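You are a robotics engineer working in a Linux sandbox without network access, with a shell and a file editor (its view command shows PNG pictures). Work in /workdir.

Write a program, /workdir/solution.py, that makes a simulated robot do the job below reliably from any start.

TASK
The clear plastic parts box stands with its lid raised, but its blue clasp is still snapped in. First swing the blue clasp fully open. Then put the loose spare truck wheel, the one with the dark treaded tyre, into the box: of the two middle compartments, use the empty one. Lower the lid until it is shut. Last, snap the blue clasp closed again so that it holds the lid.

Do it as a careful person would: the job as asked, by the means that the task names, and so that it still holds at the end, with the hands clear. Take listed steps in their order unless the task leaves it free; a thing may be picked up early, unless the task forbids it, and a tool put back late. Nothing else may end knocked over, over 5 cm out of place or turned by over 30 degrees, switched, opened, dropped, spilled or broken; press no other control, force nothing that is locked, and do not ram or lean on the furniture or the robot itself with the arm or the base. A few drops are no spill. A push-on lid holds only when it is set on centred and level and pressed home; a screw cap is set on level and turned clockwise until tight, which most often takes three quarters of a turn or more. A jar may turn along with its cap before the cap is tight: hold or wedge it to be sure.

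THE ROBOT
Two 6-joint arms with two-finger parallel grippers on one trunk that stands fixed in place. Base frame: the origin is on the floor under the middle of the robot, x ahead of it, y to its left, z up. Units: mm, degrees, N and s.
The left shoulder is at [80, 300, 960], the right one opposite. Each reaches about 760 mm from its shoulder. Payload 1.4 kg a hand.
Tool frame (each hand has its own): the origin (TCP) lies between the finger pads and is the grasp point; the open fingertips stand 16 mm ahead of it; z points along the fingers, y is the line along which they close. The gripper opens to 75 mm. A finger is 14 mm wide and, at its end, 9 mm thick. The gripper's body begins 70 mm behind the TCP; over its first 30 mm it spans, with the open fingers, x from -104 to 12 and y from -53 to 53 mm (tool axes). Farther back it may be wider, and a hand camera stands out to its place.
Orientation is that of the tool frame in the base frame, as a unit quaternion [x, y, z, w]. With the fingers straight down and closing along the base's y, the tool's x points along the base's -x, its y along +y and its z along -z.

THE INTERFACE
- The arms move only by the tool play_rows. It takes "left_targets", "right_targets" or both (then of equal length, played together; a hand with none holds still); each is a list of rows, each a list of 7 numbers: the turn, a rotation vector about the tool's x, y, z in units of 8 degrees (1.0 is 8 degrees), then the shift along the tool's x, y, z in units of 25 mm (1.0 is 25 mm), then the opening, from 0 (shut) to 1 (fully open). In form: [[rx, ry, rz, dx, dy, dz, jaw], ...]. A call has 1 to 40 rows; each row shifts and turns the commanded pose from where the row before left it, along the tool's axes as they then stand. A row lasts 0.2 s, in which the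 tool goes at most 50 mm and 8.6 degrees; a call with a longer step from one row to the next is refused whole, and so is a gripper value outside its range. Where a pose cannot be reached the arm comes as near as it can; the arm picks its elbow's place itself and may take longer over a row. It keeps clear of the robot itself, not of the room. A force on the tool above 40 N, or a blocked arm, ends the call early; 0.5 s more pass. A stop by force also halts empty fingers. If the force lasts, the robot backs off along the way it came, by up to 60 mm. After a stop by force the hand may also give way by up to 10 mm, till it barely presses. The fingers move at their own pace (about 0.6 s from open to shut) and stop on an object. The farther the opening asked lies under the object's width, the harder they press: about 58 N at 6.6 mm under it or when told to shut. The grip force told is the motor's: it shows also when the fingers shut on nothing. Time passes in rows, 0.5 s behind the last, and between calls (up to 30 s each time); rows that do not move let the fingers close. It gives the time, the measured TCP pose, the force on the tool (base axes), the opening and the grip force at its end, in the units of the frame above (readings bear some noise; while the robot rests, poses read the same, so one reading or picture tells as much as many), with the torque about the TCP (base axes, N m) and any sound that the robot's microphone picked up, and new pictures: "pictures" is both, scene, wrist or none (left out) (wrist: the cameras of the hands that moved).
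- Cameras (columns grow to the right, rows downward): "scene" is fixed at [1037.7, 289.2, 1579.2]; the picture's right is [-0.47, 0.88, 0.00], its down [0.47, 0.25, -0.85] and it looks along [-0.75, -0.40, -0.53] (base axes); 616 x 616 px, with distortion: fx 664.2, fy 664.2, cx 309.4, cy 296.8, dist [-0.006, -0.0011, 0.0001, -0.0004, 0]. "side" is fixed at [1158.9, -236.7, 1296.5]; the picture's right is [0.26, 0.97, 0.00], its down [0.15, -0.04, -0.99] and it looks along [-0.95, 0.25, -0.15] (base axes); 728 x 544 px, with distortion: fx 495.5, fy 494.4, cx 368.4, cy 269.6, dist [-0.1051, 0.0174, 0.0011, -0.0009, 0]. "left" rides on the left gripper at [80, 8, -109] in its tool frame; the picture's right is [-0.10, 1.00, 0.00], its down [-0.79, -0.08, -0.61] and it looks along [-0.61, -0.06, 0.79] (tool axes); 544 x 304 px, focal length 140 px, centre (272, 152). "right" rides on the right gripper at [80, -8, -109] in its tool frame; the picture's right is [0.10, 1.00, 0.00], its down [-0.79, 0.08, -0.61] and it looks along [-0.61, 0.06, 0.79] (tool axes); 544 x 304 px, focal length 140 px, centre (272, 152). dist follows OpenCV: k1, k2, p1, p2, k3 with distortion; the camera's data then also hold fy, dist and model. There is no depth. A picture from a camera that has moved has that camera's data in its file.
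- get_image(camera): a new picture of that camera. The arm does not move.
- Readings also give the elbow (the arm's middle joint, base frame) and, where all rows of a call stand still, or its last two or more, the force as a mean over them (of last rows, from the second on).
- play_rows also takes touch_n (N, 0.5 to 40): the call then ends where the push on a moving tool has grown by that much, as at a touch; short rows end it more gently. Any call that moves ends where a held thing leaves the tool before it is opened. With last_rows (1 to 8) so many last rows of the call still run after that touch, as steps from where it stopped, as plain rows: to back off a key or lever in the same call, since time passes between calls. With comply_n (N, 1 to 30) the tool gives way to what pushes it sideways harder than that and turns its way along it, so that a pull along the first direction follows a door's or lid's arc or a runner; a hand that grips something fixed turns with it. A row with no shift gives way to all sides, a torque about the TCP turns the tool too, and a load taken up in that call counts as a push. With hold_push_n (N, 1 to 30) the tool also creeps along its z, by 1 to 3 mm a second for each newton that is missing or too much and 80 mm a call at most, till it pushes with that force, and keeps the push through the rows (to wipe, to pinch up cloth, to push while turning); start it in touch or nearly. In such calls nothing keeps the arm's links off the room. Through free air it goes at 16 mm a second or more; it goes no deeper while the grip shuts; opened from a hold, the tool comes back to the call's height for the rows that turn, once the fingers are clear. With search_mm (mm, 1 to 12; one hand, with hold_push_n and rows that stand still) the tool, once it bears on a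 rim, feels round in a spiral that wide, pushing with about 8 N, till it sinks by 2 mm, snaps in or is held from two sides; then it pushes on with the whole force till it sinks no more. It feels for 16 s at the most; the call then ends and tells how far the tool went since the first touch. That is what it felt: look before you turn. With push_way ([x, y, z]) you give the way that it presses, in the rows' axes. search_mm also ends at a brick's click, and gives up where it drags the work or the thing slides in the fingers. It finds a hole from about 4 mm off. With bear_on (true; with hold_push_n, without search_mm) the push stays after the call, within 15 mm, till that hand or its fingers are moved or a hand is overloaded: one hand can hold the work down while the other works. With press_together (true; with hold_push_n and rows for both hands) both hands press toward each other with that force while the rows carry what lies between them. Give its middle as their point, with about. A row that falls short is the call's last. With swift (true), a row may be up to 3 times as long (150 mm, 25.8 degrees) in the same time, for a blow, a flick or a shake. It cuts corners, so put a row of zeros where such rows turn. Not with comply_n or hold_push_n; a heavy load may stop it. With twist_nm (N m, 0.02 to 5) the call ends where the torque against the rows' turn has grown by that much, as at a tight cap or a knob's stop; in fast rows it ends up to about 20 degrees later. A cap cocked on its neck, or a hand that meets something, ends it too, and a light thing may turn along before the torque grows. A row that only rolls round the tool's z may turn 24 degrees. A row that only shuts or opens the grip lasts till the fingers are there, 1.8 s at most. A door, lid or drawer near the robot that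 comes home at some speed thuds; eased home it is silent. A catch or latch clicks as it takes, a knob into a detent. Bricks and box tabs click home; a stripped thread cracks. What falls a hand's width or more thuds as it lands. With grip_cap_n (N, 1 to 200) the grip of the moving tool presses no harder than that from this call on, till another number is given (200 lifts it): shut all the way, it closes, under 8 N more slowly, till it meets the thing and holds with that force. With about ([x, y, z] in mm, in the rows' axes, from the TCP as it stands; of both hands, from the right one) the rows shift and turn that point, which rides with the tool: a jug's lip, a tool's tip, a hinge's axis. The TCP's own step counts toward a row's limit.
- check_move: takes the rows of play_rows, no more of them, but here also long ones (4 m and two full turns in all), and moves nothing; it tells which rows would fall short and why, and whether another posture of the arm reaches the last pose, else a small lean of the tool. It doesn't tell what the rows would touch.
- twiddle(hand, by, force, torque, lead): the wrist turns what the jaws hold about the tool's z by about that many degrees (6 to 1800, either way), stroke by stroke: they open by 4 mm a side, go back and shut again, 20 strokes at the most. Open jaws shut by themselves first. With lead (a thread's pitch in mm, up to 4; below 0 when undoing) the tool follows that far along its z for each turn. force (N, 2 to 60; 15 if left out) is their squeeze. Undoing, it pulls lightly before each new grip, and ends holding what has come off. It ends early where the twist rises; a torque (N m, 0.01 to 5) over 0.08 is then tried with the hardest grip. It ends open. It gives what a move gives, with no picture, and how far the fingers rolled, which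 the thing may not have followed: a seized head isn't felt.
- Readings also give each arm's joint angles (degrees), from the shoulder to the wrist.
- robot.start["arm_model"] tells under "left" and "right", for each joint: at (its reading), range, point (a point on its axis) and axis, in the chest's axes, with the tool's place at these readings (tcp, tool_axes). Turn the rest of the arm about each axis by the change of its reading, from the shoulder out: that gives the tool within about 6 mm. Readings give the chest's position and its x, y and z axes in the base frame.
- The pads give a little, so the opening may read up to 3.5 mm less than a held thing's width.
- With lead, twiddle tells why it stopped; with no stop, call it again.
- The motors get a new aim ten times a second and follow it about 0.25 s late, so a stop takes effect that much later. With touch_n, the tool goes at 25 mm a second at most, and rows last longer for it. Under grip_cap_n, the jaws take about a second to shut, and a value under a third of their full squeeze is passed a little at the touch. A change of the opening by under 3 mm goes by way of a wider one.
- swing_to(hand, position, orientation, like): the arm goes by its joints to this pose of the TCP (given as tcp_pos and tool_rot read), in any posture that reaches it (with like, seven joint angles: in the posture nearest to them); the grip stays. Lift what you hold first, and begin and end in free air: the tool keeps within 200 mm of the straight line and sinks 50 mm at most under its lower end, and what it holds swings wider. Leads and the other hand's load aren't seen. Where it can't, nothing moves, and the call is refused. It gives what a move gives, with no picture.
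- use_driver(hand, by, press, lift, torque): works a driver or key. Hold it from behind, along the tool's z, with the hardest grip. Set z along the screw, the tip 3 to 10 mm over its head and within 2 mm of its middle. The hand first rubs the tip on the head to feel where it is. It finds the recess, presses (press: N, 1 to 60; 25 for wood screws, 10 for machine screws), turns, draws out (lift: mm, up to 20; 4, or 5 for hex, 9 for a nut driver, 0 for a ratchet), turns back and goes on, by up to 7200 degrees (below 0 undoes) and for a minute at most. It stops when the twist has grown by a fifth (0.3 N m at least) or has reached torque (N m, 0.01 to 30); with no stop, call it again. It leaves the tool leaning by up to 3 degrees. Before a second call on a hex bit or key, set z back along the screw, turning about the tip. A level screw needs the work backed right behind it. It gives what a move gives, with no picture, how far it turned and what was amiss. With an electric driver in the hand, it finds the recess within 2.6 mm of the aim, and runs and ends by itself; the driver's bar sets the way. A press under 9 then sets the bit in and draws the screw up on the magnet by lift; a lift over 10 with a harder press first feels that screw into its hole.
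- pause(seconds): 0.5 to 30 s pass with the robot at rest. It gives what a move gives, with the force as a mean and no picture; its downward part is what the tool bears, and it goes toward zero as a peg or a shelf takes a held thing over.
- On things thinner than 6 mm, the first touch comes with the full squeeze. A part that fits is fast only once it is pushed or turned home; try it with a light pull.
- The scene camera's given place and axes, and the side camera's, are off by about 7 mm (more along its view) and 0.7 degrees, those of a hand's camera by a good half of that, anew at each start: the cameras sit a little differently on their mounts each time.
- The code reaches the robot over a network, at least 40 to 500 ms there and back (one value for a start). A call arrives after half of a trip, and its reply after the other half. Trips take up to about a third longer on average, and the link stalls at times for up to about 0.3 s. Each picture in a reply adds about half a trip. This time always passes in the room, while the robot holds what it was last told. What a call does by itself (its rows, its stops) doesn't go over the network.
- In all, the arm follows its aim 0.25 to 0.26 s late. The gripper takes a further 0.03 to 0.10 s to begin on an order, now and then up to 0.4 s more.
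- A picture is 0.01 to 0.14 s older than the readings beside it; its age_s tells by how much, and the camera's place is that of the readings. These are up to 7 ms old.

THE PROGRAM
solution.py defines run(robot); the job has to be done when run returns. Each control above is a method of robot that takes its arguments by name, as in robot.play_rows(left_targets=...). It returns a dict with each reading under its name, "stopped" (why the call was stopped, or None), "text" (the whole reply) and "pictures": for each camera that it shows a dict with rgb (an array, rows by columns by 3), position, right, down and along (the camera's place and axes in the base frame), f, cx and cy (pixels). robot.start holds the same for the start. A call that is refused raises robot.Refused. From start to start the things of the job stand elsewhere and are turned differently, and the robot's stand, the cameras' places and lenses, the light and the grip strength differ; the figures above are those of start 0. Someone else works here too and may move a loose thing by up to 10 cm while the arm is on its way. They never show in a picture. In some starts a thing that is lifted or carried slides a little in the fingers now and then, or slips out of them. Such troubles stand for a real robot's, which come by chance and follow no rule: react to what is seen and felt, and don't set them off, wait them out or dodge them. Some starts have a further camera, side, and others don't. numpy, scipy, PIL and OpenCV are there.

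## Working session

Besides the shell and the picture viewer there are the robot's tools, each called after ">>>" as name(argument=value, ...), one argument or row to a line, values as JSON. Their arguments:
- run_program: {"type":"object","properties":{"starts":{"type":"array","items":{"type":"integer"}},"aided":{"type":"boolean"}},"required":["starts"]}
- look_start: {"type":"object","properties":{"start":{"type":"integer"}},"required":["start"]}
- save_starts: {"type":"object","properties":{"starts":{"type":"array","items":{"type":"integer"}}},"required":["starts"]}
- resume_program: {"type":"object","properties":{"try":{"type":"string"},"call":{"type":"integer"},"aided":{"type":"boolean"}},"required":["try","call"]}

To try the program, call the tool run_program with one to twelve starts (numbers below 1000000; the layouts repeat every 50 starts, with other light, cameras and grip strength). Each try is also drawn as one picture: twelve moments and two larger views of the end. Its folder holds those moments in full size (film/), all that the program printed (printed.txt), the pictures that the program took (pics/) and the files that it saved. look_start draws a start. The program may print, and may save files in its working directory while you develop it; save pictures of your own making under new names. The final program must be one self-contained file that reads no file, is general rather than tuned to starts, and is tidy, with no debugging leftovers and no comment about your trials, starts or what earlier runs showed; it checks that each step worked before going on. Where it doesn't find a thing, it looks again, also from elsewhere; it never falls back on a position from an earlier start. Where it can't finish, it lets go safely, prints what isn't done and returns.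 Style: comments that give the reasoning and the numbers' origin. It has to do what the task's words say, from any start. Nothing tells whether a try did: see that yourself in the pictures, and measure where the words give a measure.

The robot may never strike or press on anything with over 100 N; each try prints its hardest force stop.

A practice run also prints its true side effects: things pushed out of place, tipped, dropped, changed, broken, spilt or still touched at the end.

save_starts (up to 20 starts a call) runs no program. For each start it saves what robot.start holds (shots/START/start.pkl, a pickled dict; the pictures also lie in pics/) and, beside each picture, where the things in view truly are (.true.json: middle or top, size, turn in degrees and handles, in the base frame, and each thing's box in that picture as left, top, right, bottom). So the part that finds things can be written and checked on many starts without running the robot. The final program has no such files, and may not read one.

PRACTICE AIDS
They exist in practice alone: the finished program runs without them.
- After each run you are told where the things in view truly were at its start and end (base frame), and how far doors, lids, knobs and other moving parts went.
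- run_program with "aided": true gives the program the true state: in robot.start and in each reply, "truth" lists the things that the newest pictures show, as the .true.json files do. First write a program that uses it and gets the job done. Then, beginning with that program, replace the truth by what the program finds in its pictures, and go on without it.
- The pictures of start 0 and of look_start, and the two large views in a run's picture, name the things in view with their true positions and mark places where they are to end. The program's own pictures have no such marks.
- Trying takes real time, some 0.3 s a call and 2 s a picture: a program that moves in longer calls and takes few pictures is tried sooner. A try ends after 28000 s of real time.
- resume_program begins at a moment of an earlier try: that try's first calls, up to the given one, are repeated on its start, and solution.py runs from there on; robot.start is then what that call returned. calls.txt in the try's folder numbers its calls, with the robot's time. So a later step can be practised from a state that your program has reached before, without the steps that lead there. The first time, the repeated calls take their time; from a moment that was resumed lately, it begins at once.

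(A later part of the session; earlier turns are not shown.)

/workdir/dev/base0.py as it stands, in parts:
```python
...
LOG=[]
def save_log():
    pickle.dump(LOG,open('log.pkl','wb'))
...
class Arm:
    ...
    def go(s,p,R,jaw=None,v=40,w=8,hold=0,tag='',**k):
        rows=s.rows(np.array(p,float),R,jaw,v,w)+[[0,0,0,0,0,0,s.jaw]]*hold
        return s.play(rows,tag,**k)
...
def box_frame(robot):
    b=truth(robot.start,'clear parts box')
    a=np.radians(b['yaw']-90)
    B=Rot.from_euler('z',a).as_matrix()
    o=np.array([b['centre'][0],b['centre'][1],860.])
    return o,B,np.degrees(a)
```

```bash
cd /workdir; ls runs/005_start2 runs/005_start2/pics; head -40 runs/005_start2/printed.txt; cat runs/005_start2/calls.txt | cut -c1-200; cat > dev/kin.py <<'E'
import numpy as np
from scipy.spatial.transform import Rotation as Rot
class Kin:
    def __init__(s,start,h):
        m=start['arm_model'][h]; k=[i for i in range(7) if np.linalg.norm(m['axis'][i])>.5]
        s.k=k; c=np.array(start['chest position'],float)
        s.ax=np.array(m['axis'])[k]; s.ax/=np.linalg.norm(s.ax,axis=1)[:,None]
        s.pt=np.array(m['point'])[k]+c; s.q0=np.array(m['at'])[k]; s.lim=np.array(m['range'])[k]
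        s.p0=np.array(m['tcp'])+c; s.R0=Rot.from_matrix(np.array(m['tool_axes']).T).as_matrix()
    def fk(s,q):
        R=np.eye(3);t=np.zeros(3);A=[];P=[]
        for a,p,d in zip(s.ax,s.pt,np.radians(q-s.q0)):
            A.append(R@a);P.append(R@p+t)
            Q=Rot.from_rotvec(a*d).as_matrix()
            t=t+R@(p-Q@p);R=R@Q
        return R@s.p0+t,R@s.R0,np.array(A),np.array(P)
    def ik(s,p,R,q=None):
        q=s.q0.copy() if q is None else q.copy()
        for i in range(40):
            p1,R1,A,P=s.fk(q)
            e=np.r_[p-p1,200*Rot.from_matrix(R@R1.T).as_rotvec()]
            if np.linalg.norm(e)<.05: break
            J=np.vstack([np.cross(A,p1-P).T,200*A.T])
            d=np.degrees(np.linalg.solve(J.T@J+50*np.eye(6),J.T@e))
            q+=d*min(1,20/np.abs(d).max())
        m=np.minimum(q-s.lim[:,0],s.lim[:,1]-q).min()
        return q,(m if np.linalg.norm(e)<1 else -99)
def down(yaw,pitch=0):
    R=np.diag([-1.,1,-1])
    return Rot.from_euler('z',yaw,degrees=True).as_matrix()@Rot.from_euler('y',-pitch,degrees=True).as_matrix()@R
E
cat > tmp/t.py <<'E'
import sys,pickle;sys.path.insert(0,'dev')
from kin import *
np.set_printoptions(precision=1,suppress=True)
log=pickle.load(open('runs/005_start2/log.pkl','rb'))
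K=Kin(log[0],'left')
for r in log:
    q=np.array(r['left_joint angles'])[K.k]
    p,R,_,_=K.fk(q)
    print(r.get('tag'),q,p-r['left_tcp_pos'],np.degrees(Rot.from_matrix(R@Rot.from_quat(r['left_tool_rot']).as_matrix().T).as_rotvec()))
for pitch in [0,15,30,45,60,90]:
    print('pitch',pitch)
    for z in [870,900,950,1000,1050,1100,1150,1200,1250]:
        print(z,' '.join('%4d'%K.ik(np.array([60+r,300,z]),down(0,pitch))[1] for r in range(200,800,50)))
E
python3 tmp/t.py
```

```text
runs/005_start2:
calls.txt
film
film.png
log.pkl
pics
printed.txt
solution.py

runs/005_start2/pics:
000_left.json
000_left.png
000_right.json
000_right.png
000_scene.json
000_scene.png
000_side.json
000_side.png
004_left.json
004_left.png
004_scene.json
004_scene.png
005_left.json
005_left.png
006_left.json
006_left.png
006_scene.json
006_scene.png
007_left.json
007_left.png
007_scene.json
007_scene.png
009_left.json
009_left.png
009_scene.json
009_scene.png
010_left.json
010_left.png
010_scene.json
010_scene.png
011_left.json
011_left.png
011_scene.json
011_scene.png
up left t 1.5 cmd [ 395.4  300.2 1035.9] err [ -0.4  -0.6 -30.3] rerr [-0.1  0.2 -0.1] F [-3.4, -0.3, -1.7] w 74.8 stop None 
time_s: 1.5
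left_tcp_pos: [395.0, 299.6, 1005.6]
left_tool_rot: [0.005, 1.0, 0.003, -0.006]
left_contact_force: [-3.4, -0.3, -1.7]
left_ft_torque: [0.01, -0.03, -0.02]
left_gripper_width: 74.8
left_gripper_force: 0.2
left_joint angles: [0.3, 25.6, 0.0, 67.3, 87.8, 90.4, -0.3]
left_elbow: [193.8, 297.7, 1197.3]
left hand out of reach, approached as far as the arm can: row 4 (row 4: joint 4 at its end (1 is at the shoulder); short by 28.0 mm and 0.0 degrees)
right_tcp_pos: [398.7, -299.8, 884.7]
right_tool_rot: [-0.004, 1.0, -0.003, 0.003]
right_contact_force: [1.1, -0.1, 0.7]
right_ft_torque: [-0.02, -0.01, 0.0]
right_gripper_width: 75.0
right_gripper_force: 0.0
right_joint angles: [0.2, 26.8, 0.0, 93.2, 59.6, 90.3, -0.3]
right_elbow: [199.9, -298.3, 1196.2]
left joints allow a turn about the tool's z of: [120.0, -120.0]
chest position: [-0.1, -0.0, 959.9]
chest axes: [[1.0, 0.0, 0.0], [0.0, 1.0, 0.0], [0.0, 0.0, 1.0]]
dict_keys(['stopped', 'text', 'time_s', 'left_tcp_pos', 'left_tool_rot', 'left_contact_force', 'left_ft_torque', 'left_gripper_width', 'left_gripper_force', 'left_joint angles', 'left_elbow', 'left hand out of reach, approached as far as the arm can', 'right_tcp_pos', 'right_tool_rot', 'right_contact_force', 'right_ft_torque', 'right_gripper_width', 'right_gripper_force', 'right_joint angles', 'right_elbow', "left joints allow a turn about the tool's z of", 'chest position', 'chest axes', 'truth', 'pictures'])
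still left t 2.8 cmd [ 395.4  300.2 1035.9] err [ -0.4  -0.6 -30.2] rerr [-0.1  0.1 -0.1] F [-2.9, 0.3, -1.5] w 74.8 stop None 
still left t 4.2 cmd [ 395.4  300.2 1035.9] err [ -0.3  -0.6 -30.2] rerr [-0.1  0.1 -0.1] F [-3.3, -0.2, -1.7] w 74.8 stop None 
over left t 5.3 cmd [ 458.1   67.7 1030. ] err [-56.8 203.2 -22.5] rerr [ 0.1 -0.6 50.5] F [1.2, -0.5, 1.3] w 74.8 stop None 
over2 left t 6.6 cmd [458.1  67.7 960. ] err [-54.5 203.7 -24.3] rerr [ 0.2 -0.4 50.5] F [3.8, -1.2, 0.5] w 74.8 stop None 
over3 left t 8.0 cmd [458.1  67.7 930. ] err [-54.3 203.8 -20.6] rerr [-0.1 -0.9 50.5] F [0.0, -0.6, 1.4] w 40.9 stop None 
closed left t 9.9 cmd [458.1  67.7 930. ] err [-55.5 203.9 -22.2] rerr [-0.  -0.8 50.5] F [1.2, 0.6, 1.4] w 0.0 stop None 
up left t 11.2 cmd [458.1  67.7 980. ] err [-57.7 204.3 -31.1] rerr [ 0.7  0.4 50.4] F [-0.3, 0.8, -2.0] w 74.7 stop None 
comp left t 12.6 cmd [525.9 -31.4 990. ] err [-59.3 296.8 -27.5] rerr [ 0.  -0.7 50.4] F [-13.2, 0.1, -4.3] w 74.7 stop None 
pitch30 left t 14.4 cmd [494.1  66.6 990. ] err [-120.3  237.1  -30.3] rerr [ 0.4 -0.6 50.7] F [1.6, -1.0, 1.0] w 74.7 stop None 
pitch45 left t 15.9 cmd [431.6 110.1 930. ] err [-130.7  172.9  -29.6] rerr [ 0.1 -0.8 50. ] F [0.7, 1.2, 2.5] w 0.3 stop None 
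time_s: 12.6
left_tcp_pos: [466.6, 265.4, 962.5]
left_tool_rot: [0.066, 0.998, 0.003, 0.005]
left_contact_force: [-13.2, 0.1, -4.3]
left_ft_torque: [-0.01, -0.07, 0.04]
left_gripper_width: 74.7
left_gripper_force: 0.1
1 1.5 s play_rows
2 2.8 s play_rows
3 4.2 s play_rows
4 5.3 s play_rows
5 6.6 s play_rows
6 8.0 s play_rows
7 9.9 s play_rows
8 11.2 s play_rows
9 12.6 s play_rows
10 14.4 s play_rows
11 15.9 s play_rows
None [ 0.2 26.8 93.1 60.6 90.4 -0.3] [-0.3  0.1 -0.3] [-0.1  0.  -0. ]
up [ 0.3 25.6 67.3 87.8 90.4 -0.3] [-0.3  0.1  0.2] [ 0.1  0.  -0. ]
still [ 0.3 25.6 67.3 87.8 90.4 -0.3] [-0.3  0.1  0.1] [ 0.1  0.1 -0. ]
still [ 0.3 25.6 67.3 87.8 90.4 -0.3] [-0.4  0.1  0.1] [ 0.1  0.1 -0. ]
over [ 5.3 26.6 65.3 87.7 90.3 -2.1] [ 0.1 -0.  -0.3] [-0.1  0.1  0.1]
over2 [ 5.2 26.2 82.3 71.4 90.3 -2.2] [-0.6 -0.  -0.1] [-0.   0.1  0.1]
over3 [ 5.2 26.4 87.9 64.8 90.3 -2.3] [ 0.  -0.1 -0.1] [-0.1 -0.1 -0. ]
closed [ 5.2 26.4 88.4 64.6 90.3 -2.3] [-0.4 -0.1 -0.4] [-0.1  0.1 -0. ]
up [ 5.2 26.2 79.5 75.1 90.4 -2.4] [-0.3  0.1 -0.3] [ 0.1  0.1 -0. ]
comp [ 5.3 43.8 47.9 87.7 90.3 -2.4] [-0.3 -0.3 -0.1] [-0.1 -0.  -0.1]
pitch30 [ -1.6  -8.5 119.5  39.   86.1  -8. ] [-0.3 -0.1 -0.4] [-0.   0.1  0. ]
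pitch45 [  2.2 -37.8 157.3  15.1  86.2  -4.5] [-0.4  0.2 -0.2] [ 0.1  0.1 -0.1]
pitch 0
870   38   37   34   29   22   10  -99  -99  -99  -99  -99  -99
900   31   30   28   23   16    1  -99  -99  -99  -99  -99  -99
950   19   19   17   12    4  -99  -99  -99  -99  -99  -99  -99
1000    7    7    5    0  -11  -99  -99  -99  -99  -99  -99  -99
1050   -3   -3   -6  -14  -99  -99  -99  -99  -99  -99  -99  -99
1100  -15  -17  -22  -99  -99  -99  -99  -99  -99  -99  -99  -99
1150  -30  -36  -99  -99  -99  -99  -99  -99  -99  -99  -99  -99
1200  -99  -99  -99  -99  -99  -99  -99  -99  -99  -99  -99  -99
1250  -99  -99  -99  -99  -99  -99  -99  -99  -99  -99  -99  -99
pitch 15
870   32   41   52   49   45   38   28  -99  -99  -99  -99  -99
900   37   44   45   43   39   32   21  -99  -99  -99  -99  -99
950   29   32   33   32   28   21    0  -99  -99  -99  -99  -99
1000   18   21   22   20   16    7  -99  -99  -99  -99  -99  -99
1050    7   10   10    8    2  -99  -99  -99  -99  -99  -99  -99
1100   -3   -1   -2   -6  -99  -99  -99  -99  -99  -99  -99  -99
1150  -15  -15  -20  -99  -99  -99  -99  -99  -99  -99  -99  -99
1200  -35  -99  -99  -99  -99  -99  -99  -99  -99  -99  -99  -99
1250  -99  -99  -99  -99  -99  -99  -99  -99  -99  -99  -99  -99
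pitch 30
870   19   27   37   48   60   64   58   49   11  -99  -99  -99
900   25   33   41   52   61   58   52   43  -99  -99  -99  -99
950   36   43   50   51   50   47   41   30  -99  -99  -99  -99
1000   29   35   39   40   39   36   29  -99  -99  -99  -99  -99
1050   19   24   27   28   27   23   11  -99  -99  -99  -99  -99
1100    9   14   16   16   14    5  -99  -99  -99  -99  -99  -99
1150    0    2    3    1   -9  -99  -99  -99  -99  -99  -99  -99
1200  -14  -13  -16  -99  -99  -99  -99  -99  -99  -99  -99  -99
1250  -99  -99  -99  -99  -99  -99  -99  -99  -99  -99  -99  -99
pitch 45
870    7   13   21   31   43   55   69   79   68   37  -99  -99
900   14   19   26   36   46   58   72   74   64   27  -99  -99
950   25   29   36   44   54   66   69   64   54  -99  -99  -99
1000   37   41   46   54   61   61   58   52   37  -99  -99  -99
1050   32   39   45   49   50   49   46   39  -99  -99  -99  -99
1100   23   29   34   37   38   37   33  -99  -99  -99  -99  -99
1150   14   19   23   26   26   23  -99  -99  -99  -99  -99  -99
1200    3    8   11   12    8  -99  -99  -99  -99  -99  -99  -99
1250  -10   -7   -8  -99  -99  -99  -99  -99  -99  -99  -99  -99
pitch 60
870   -3    0    7   17   28   39   52   66   73   65   41  -99
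900    3    5   11   20   31   42   55   68   79   68   37  -99
950   14   16   20   28   37   48   60   74   82   61   16  -99
1000   21   27   31   37   46   56   68   81   74   50  -99  -99
1050   27   39   43   48   56   66   74   71   62   31  -99  -99
1100   33   43   53   59   62   63   63   59   45  -99  -99  -99
1150   29   37   43   48   51   52   50   45  -99  -99  -99  -99
1200   21   28   33   37   39   39   35  -99  -99  -99  -99  -99
1250   11   17   21   24   24   19  -99  -99  -99  -99  -99  -99
pitch 90
870  -35  -28  -69  -38  -21  -10    0    7   16   25   36   39
900  -89  -22  -48  -23  -11   -2    5   13   21   29   39   44
950  -45  -11   -7    2    9   13   17   23   29   37   46   47
1000  -19    0    1    8   18   28   30   34   39   45   54   43
1050   -5   11   12   17   25   34   43   45   49   55   63   32
1100    5   19   23   27   34   42   52   56   59   65   56  -99
1150   13   25   35   39   44   52   62   68   70   68   42  -99
1200   22   31   41   51   56   64   73   79   73   53  -99  -99
1250   30   38   46   56   66   76   85   73   56   23  -99  -99
```

```bash
cd /workdir; cat dev/base0.py - > solution.py <<'E'
def run(robot):
    LOG.append(robot.start)
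    o,B,a=box_frame(robot)
    W=lambda u,v,z:o+B@np.array([u,v,z])
    L=Arm(robot,'left');Rr=Arm(robot,'right')
    L.go(L.p+[0,0,80],L.R,tag='up')
    Rr.go(Rr.p+[-60,0,80],Rr.R,tag='up')
    R=down(a+180,30)
    L.go(W(180,50,140),R,tag='over',pictures='both')
    L.go(W(165,50,80),R,tag='over2',pictures='wrist')
    L.go(W(165,50,55),R,jaw=.55,hold=2,tag='over3',pictures='both')
    L.go(W(165,50,55),R,jaw=0,hold=3,tag='closed',pictures='both')
    L.go(W(150,50,120),R,jaw=1,tag='up')
    r=L.go(W(30,45,130),down(-35,35),jaw=1,tag='comp',pictures='both')
    L.go(W(200,0,130),down(-45,45),jaw=0,tag='pitch45',pictures='both')
    Rr.go(W(100,150,130),down(32,35),jaw=1,tag='r1',pictures='both')
    Rr.go(W(170,120,70),down(45,40),jaw=1,tag='r2',pictures='both')
    Rr.go(W(100,150,130),down(32,35),jaw=1,tag='r1')
    Rr.go(W(-100,170,300),down(20,60),jaw=1,tag='r3',pictures='both')
    save_log()
E
```

```text
(no output)
```

>>> run_program(
  starts=[2],
  aided=true,
)

```text
start 2: the program ran to its end; ended at 22 s after 13 calls; force stops 0; side effects: none; picture: runs/006_start2/film.png
truly, at the start (base frame, mm): parts box clasp middle [457.0, 70.0, 891.0], turned to 0.0 degrees (shut 0.0, open 70.0); spare truck wheel middle [626.0, 257.0, 874.0], turned -167.0 degrees; middle right compartment top [542.0, -57.0, 863.0], turned -148.0 degrees; parts box lid middle [650.0, -145.0, 1042.0], turned to 85.0 degrees (shut 0.0, open 105.0); washer middle [494.0, 58.0, 865.0], turned -147.0 degrees; nut middle [579.0, 96.0, 868.0], turned -147.0 degrees; nut middle [568.0, 71.0, 868.0], turned -122.0 degrees; washer middle [491.0, 24.0, 865.0], turned -147.0 degrees; nut middle [558.0, 45.0, 868.0], turned -97.0 degrees; washer middle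 [489.0, -11.0, 865.0], turned -147.0 degrees; clear parts box middle [580.0, -33.0, 878.0], turned -148.0 degrees; blue spare wheel hub middle [666.0, -115.0, 873.0], turned -127.0 degrees; ball bearing middle [612.0, -25.0, 867.0], turned -147.0 degrees; grey spare wheel hub middle [671.0, -65.0, 873.0], turned -147.0 degrees; ball bearing middle [626.0, 8.0, 867.0], turned -147.0 degrees; sponge middle [795.0, -300.0, 876.0]
truly, at the end (base frame, mm): parts box clasp middle [457.0, 70.0, 891.0], turned to 0.0 degrees (shut 0.0, open 70.0); spare truck wheel middle [626.0, 257.0, 874.0], turned -167.0 degrees; middle right compartment top [542.0, -57.0, 863.0], turned -148.0 degrees; parts box lid middle [650.0, -145.0, 1042.0], turned to 85.0 degrees (shut 0.0, open 105.0); washer middle [494.0, 58.0, 865.0], turned -147.0 degrees; washer middle [491.0, 24.0, 865.0], turned -147.0 degrees; nut middle [579.0, 96.0, 868.0], turned -147.0 degrees; nut middle [568.0, 71.0, 868.0], turned -122.0 degrees; nut middle [558.0, 45.0, 868.0], turned -97.0 degrees; washer middle [489.0, -11.0, 865.0], turned -147.0 degrees; clear parts box middle [580.0, -33.0, 878.0], turned -148.0 degrees; ball bearing middle [626.0, 8.0, 867.0], turned -147.0 degrees; ball bearing middle [612.0, -25.0, 867.0], turned -147.0 degrees; grey spare wheel hub middle [671.0, -65.0, 873.0], turned -147.0 degrees; blue spare wheel hub middle [666.0, -115.0, 873.0], turned -127.0 degrees; white USB test lamp middle [797.0, 198.0, 864.0], turned 105.0 degrees
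truly, parts that move: parts box clasp turns from 0 (shut) to 70 (open) degrees: 0 at the start, 0 to 0 on the way, 0 at the end; parts box lid turns from 0 (shut) to 105 (open) degrees: 85 at the start, 85 to 85 on the way, 85 at the end
up left t 1.1 cmd [395.4 300.2 965.9] err [-1.9 -0.4 -5.4] rerr [-0.1  0.8 -0.1] F [-3.2, -0.4, -2.3] w 74.8 stop None 
up right t 2.4 cmd [ 338.7 -299.9  964.7] err [ 3.5 -0.4 -1.3] rerr [ 0.  -0.1  0.1] F [3.7, -0.2, 2.5] w 75.0 stop None 
over left t 4.9 cmd [ 442.2   93.2 1000. ] err [-0.6  1.2  2. ] rerr [-0.1 -0.2  0.6] F [3.9, -0.5, 3.1] w 74.8 stop None 
over2 left t 6.2 cmd [450.2  80.4 940. ] err [1.  0.3 7.2] rerr [-0.5 -0.8 -0.1] F [-2.2, 1.4, 1.8] w 74.8 stop None 
over3 left t 7.6 cmd [450.2  80.4 915. ] err [0.6 0.2 2.8] rerr [-0.2 -0.3 -0.1] F [0.8, -0.5, 1.1] w 41.0 stop None 
closed left t 9.5 cmd [450.2  80.4 915. ] err [0.7 0.4 2.7] rerr [-0.2 -0.3 -0.1] F [-1.6, 0.5, -0.3] w 0.0 stop None 
up left t 10.8 cmd [458.1  67.7 980. ] err [-0.9  1.3  2.1] rerr [-0.4 -0.5 -0.4] F [-8.7, 4.3, -3.9] w 74.9 stop None 
comp left t 12.5 cmd [525.9 -31.4 990. ] err [-1.7  1.8 -6.7] rerr [ 0.8  0.9 -0.5] F [6.6, -4.7, 0.8] w 74.9 stop None 
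pitch45 left t 14.3 cmd [474.  136.6 990. ] err [-1.4  0.4 -7.1] rerr [0.3 0.8 0.2] F [3.1, -1.6, -0.2] w 0.0 stop None 
r1 right t 16.8 cmd [399.8 -27.7 990. ] err [-3.4 -2.  -0.8] rerr [ 0.   0.7 -0.3] F [-4.3, -3.3, -1.5] w 75.0 stop None 
r2 right t 18.4 cmd [388.1  47.6 930. ] err [ 0.6 -1.7  4.8] rerr [ 0.1 -0.2 -0.5] F [-3.2, -2.7, 0.4] w 75.0 stop None 
r1 right t 19.9 cmd [399.8 -27.7 990. ] err [-1.9  1.6 -6.3] rerr [-0.2  0.6  0.6] F [-4.7, -3.6, -3.7] w 75.0 stop None 
r3 right t 22.2 cmd [ 488.8 -207.9 1160. ] err [ 0.6 -0.3 -1.7] rerr [ 0.2  0.4 -0.2] F [-5.3, -1.3, -6.1] w 75.0 stop None
```

```bash
cd /workdir; cat > dev/mont.py <<'E'
import sys,cv2,numpy as np
# usage: mont.py out scale cols files...   (file may end in :x0,y0,x1,y1)
out,sc,cols=sys.argv[1],float(sys.argv[2]),int(sys.argv[3]); ims=[]
for f in sys.argv[4:]:
    n,*c=f.split(':'); im=cv2.imread(n)
    if c: x0,y0,x1,y1=map(int,c[0].split(',')); im=im[y0:y1,x0:x1]
    im=cv2.resize(im,None,fx=sc,fy=sc,interpolation=cv2.INTER_CUBIC if sc>1 else cv2.INTER_AREA)
    cv2.putText(im,n.split('/')[-1][:-4],(3,14),0,.5,(0,0,255),1); ims.append(im)
H=max(i.shape[0] for i in ims);Wd=max(i.shape[1] for i in ims)
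ims=[cv2.copyMakeBorder(i,0,H-i.shape[0],0,Wd-i.shape[1],0) for i in ims]
while len(ims)%cols: ims.append(ims[0]*0)
cv2.imwrite(out,np.vstack([np.hstack(ims[r:r+cols]) for r in range(0,len(ims),cols)]))
E
P=runs/006_start2/pics; python3 dev/mont.py tmp/a.png 1.8 2 $P/003_left.png $P/004_left.png $P/005_left.png $P/006_left.png $P/008_left.png $P/009_left.png;  python3 dev/mont.py tmp/b.png 1.8 2 $P/010_right.png $P/011_right.png $P/013_right.png $P/005_scene.png:200,200,616,500
```

```text
(no output)
```

View /workdir/tmp/a.png

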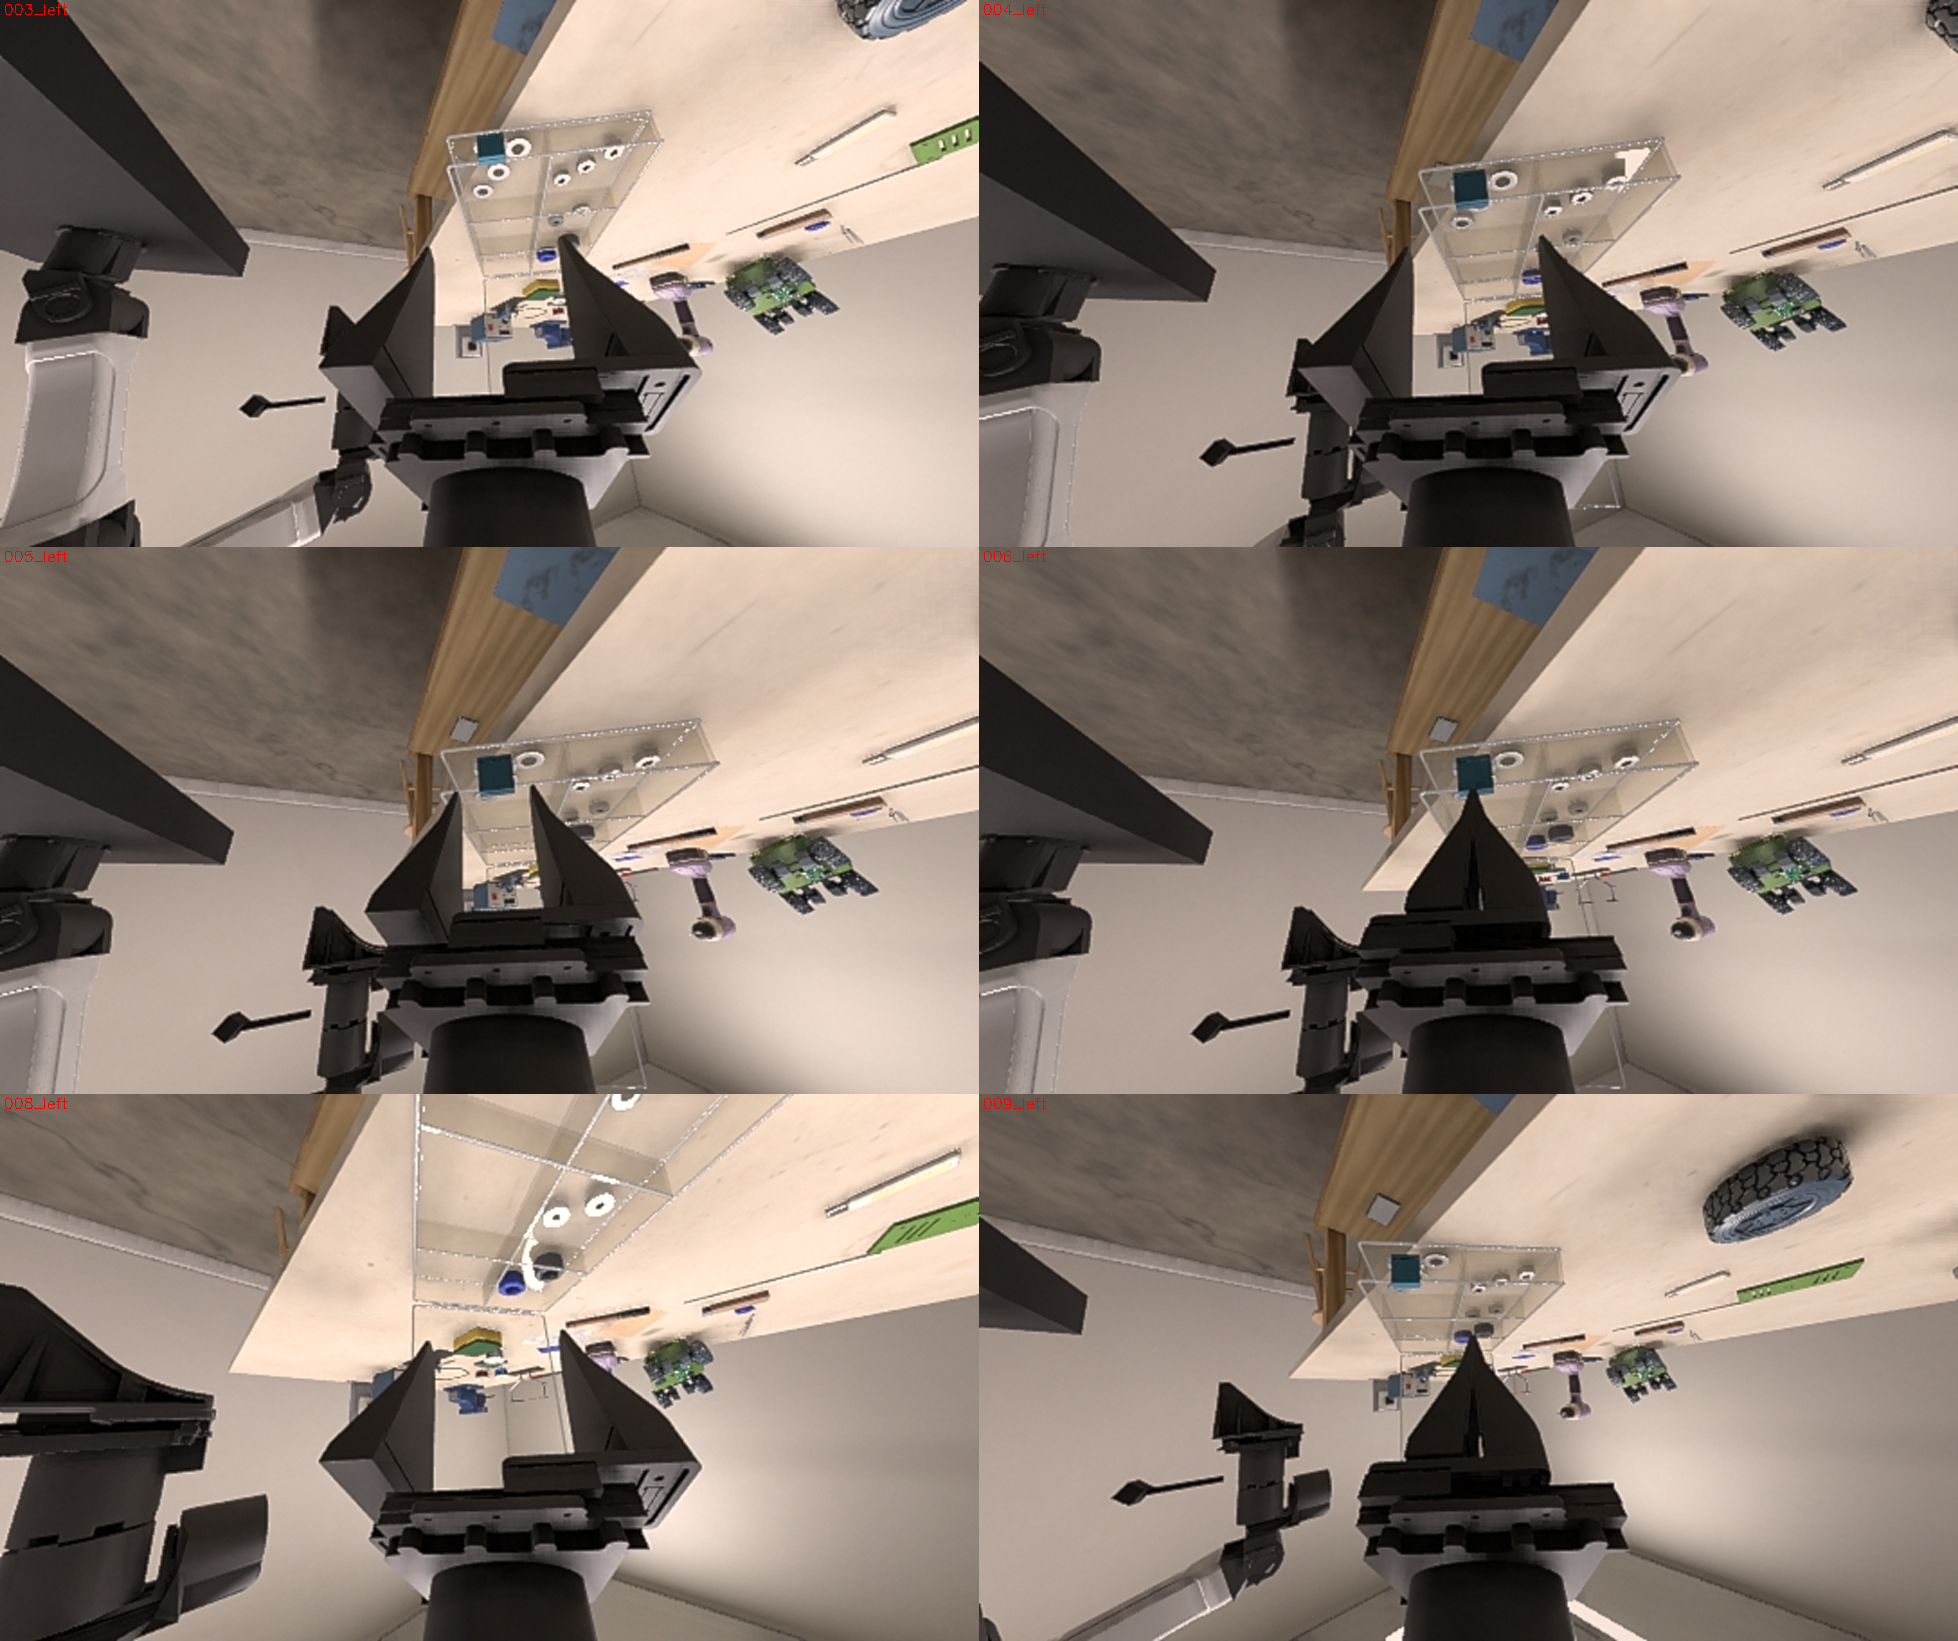

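View /workdir/tmp/b.png

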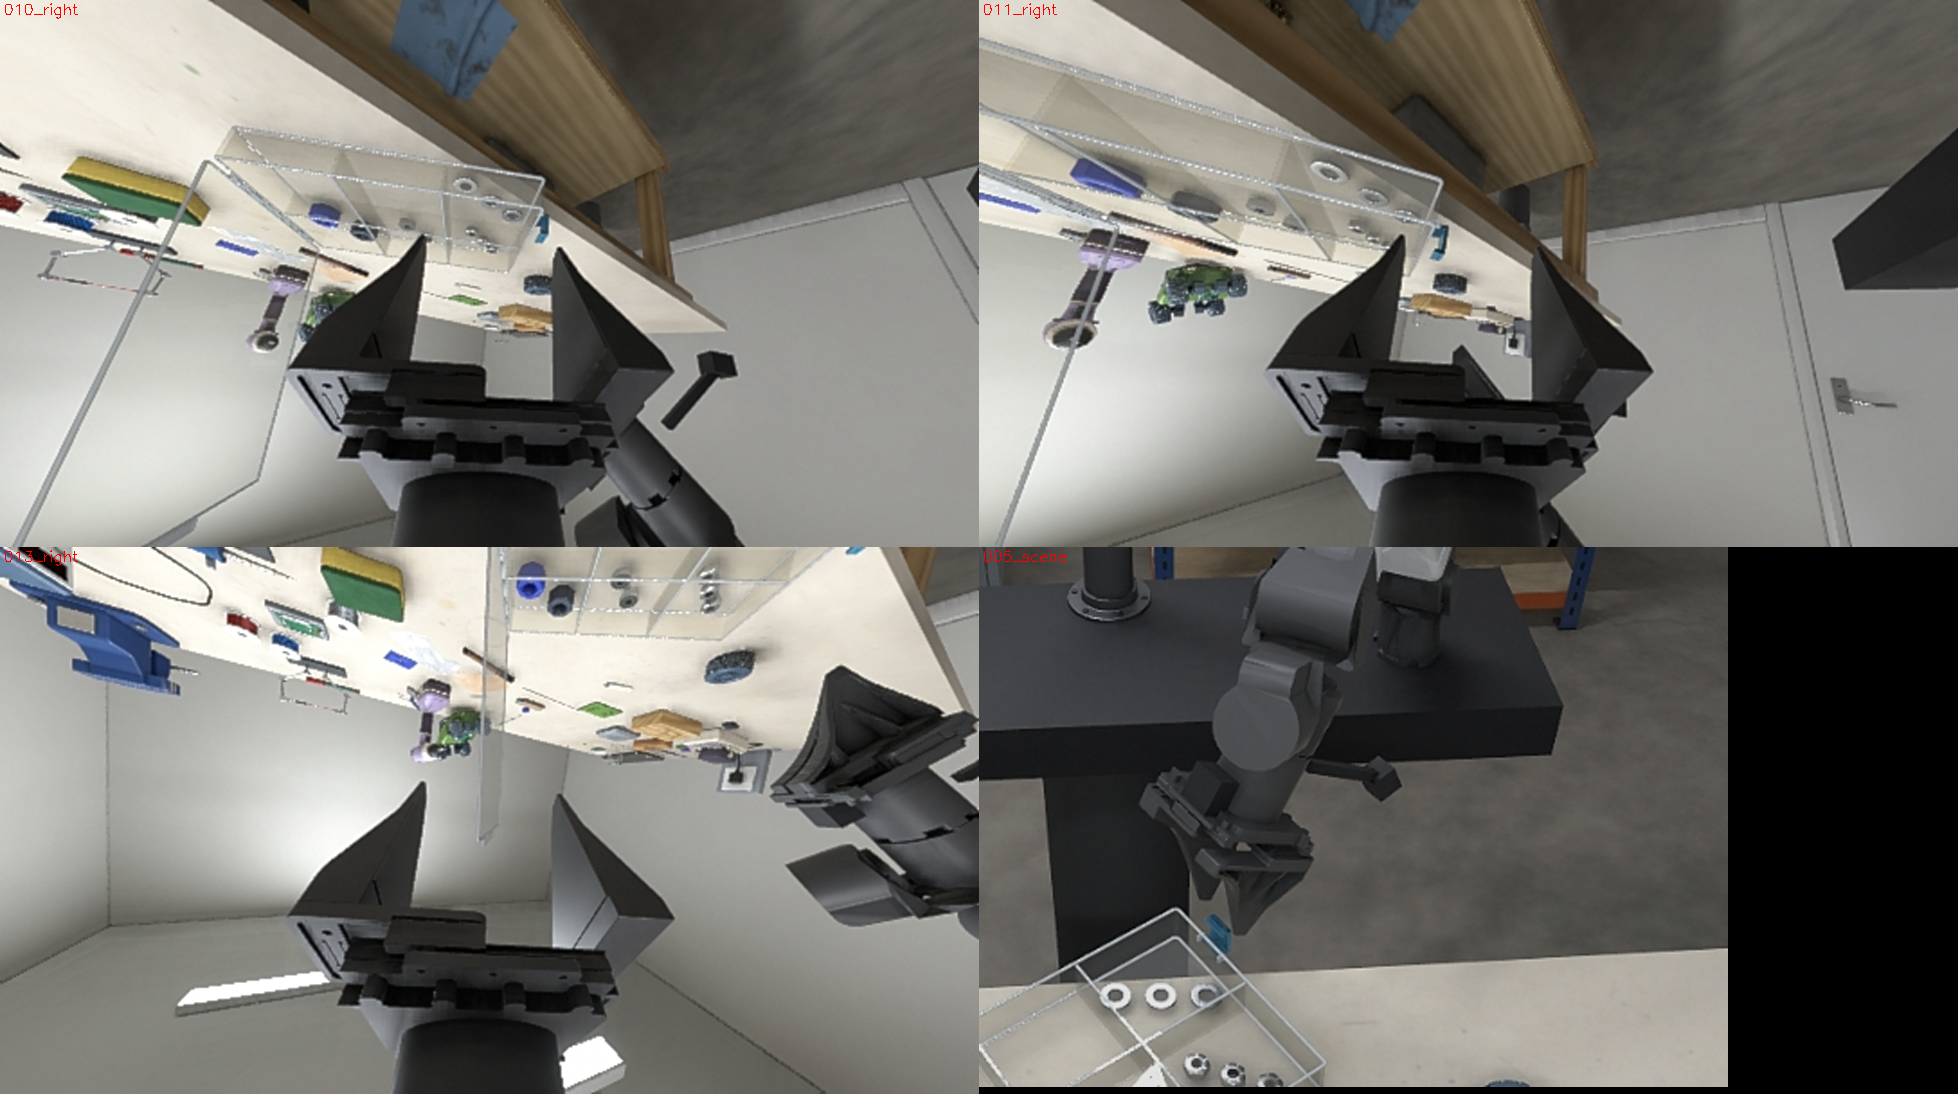

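```bash
cd /workdir; cat > tmp/t.py <<'E'
import cv2,numpy as np
rows=[]
for f,c in [('runs/006_start2/pics/005_left.png',(230,70,430,200)),('runs/006_start2/pics/008_left.png',(220,0,420,130)),('shots/11/pics/000_scene.png',(190,260,390,390))]:
    im=cv2.imread(f)[c[1]:c[3],c[0]:c[2]].astype(np.float32)
    B,G,R=im[...,0],im[...,1],im[...,2]
    k=np.ones((5,5),np.uint8)
    g=lambda x:np.dstack([np.clip(x,0,255)]*3)
    br=B-R
    rows.append(np.hstack([im,g(cv2.morphologyEx(B,cv2.MORPH_TOPHAT,k)*6),g((br-np.median(br))*5+100)]))
cv2.imwrite('tmp/a.png',cv2.resize(np.vstack(rows),None,fx=3,fy=3,interpolation=cv2.INTER_CUBIC))
E
python3 tmp/t.py
```

```text
[ WARN:0@0.207] global loadsave.cpp:1063 imwrite_ Unsupported depth image for selected encoder is fallbacked to CV_8U.
```

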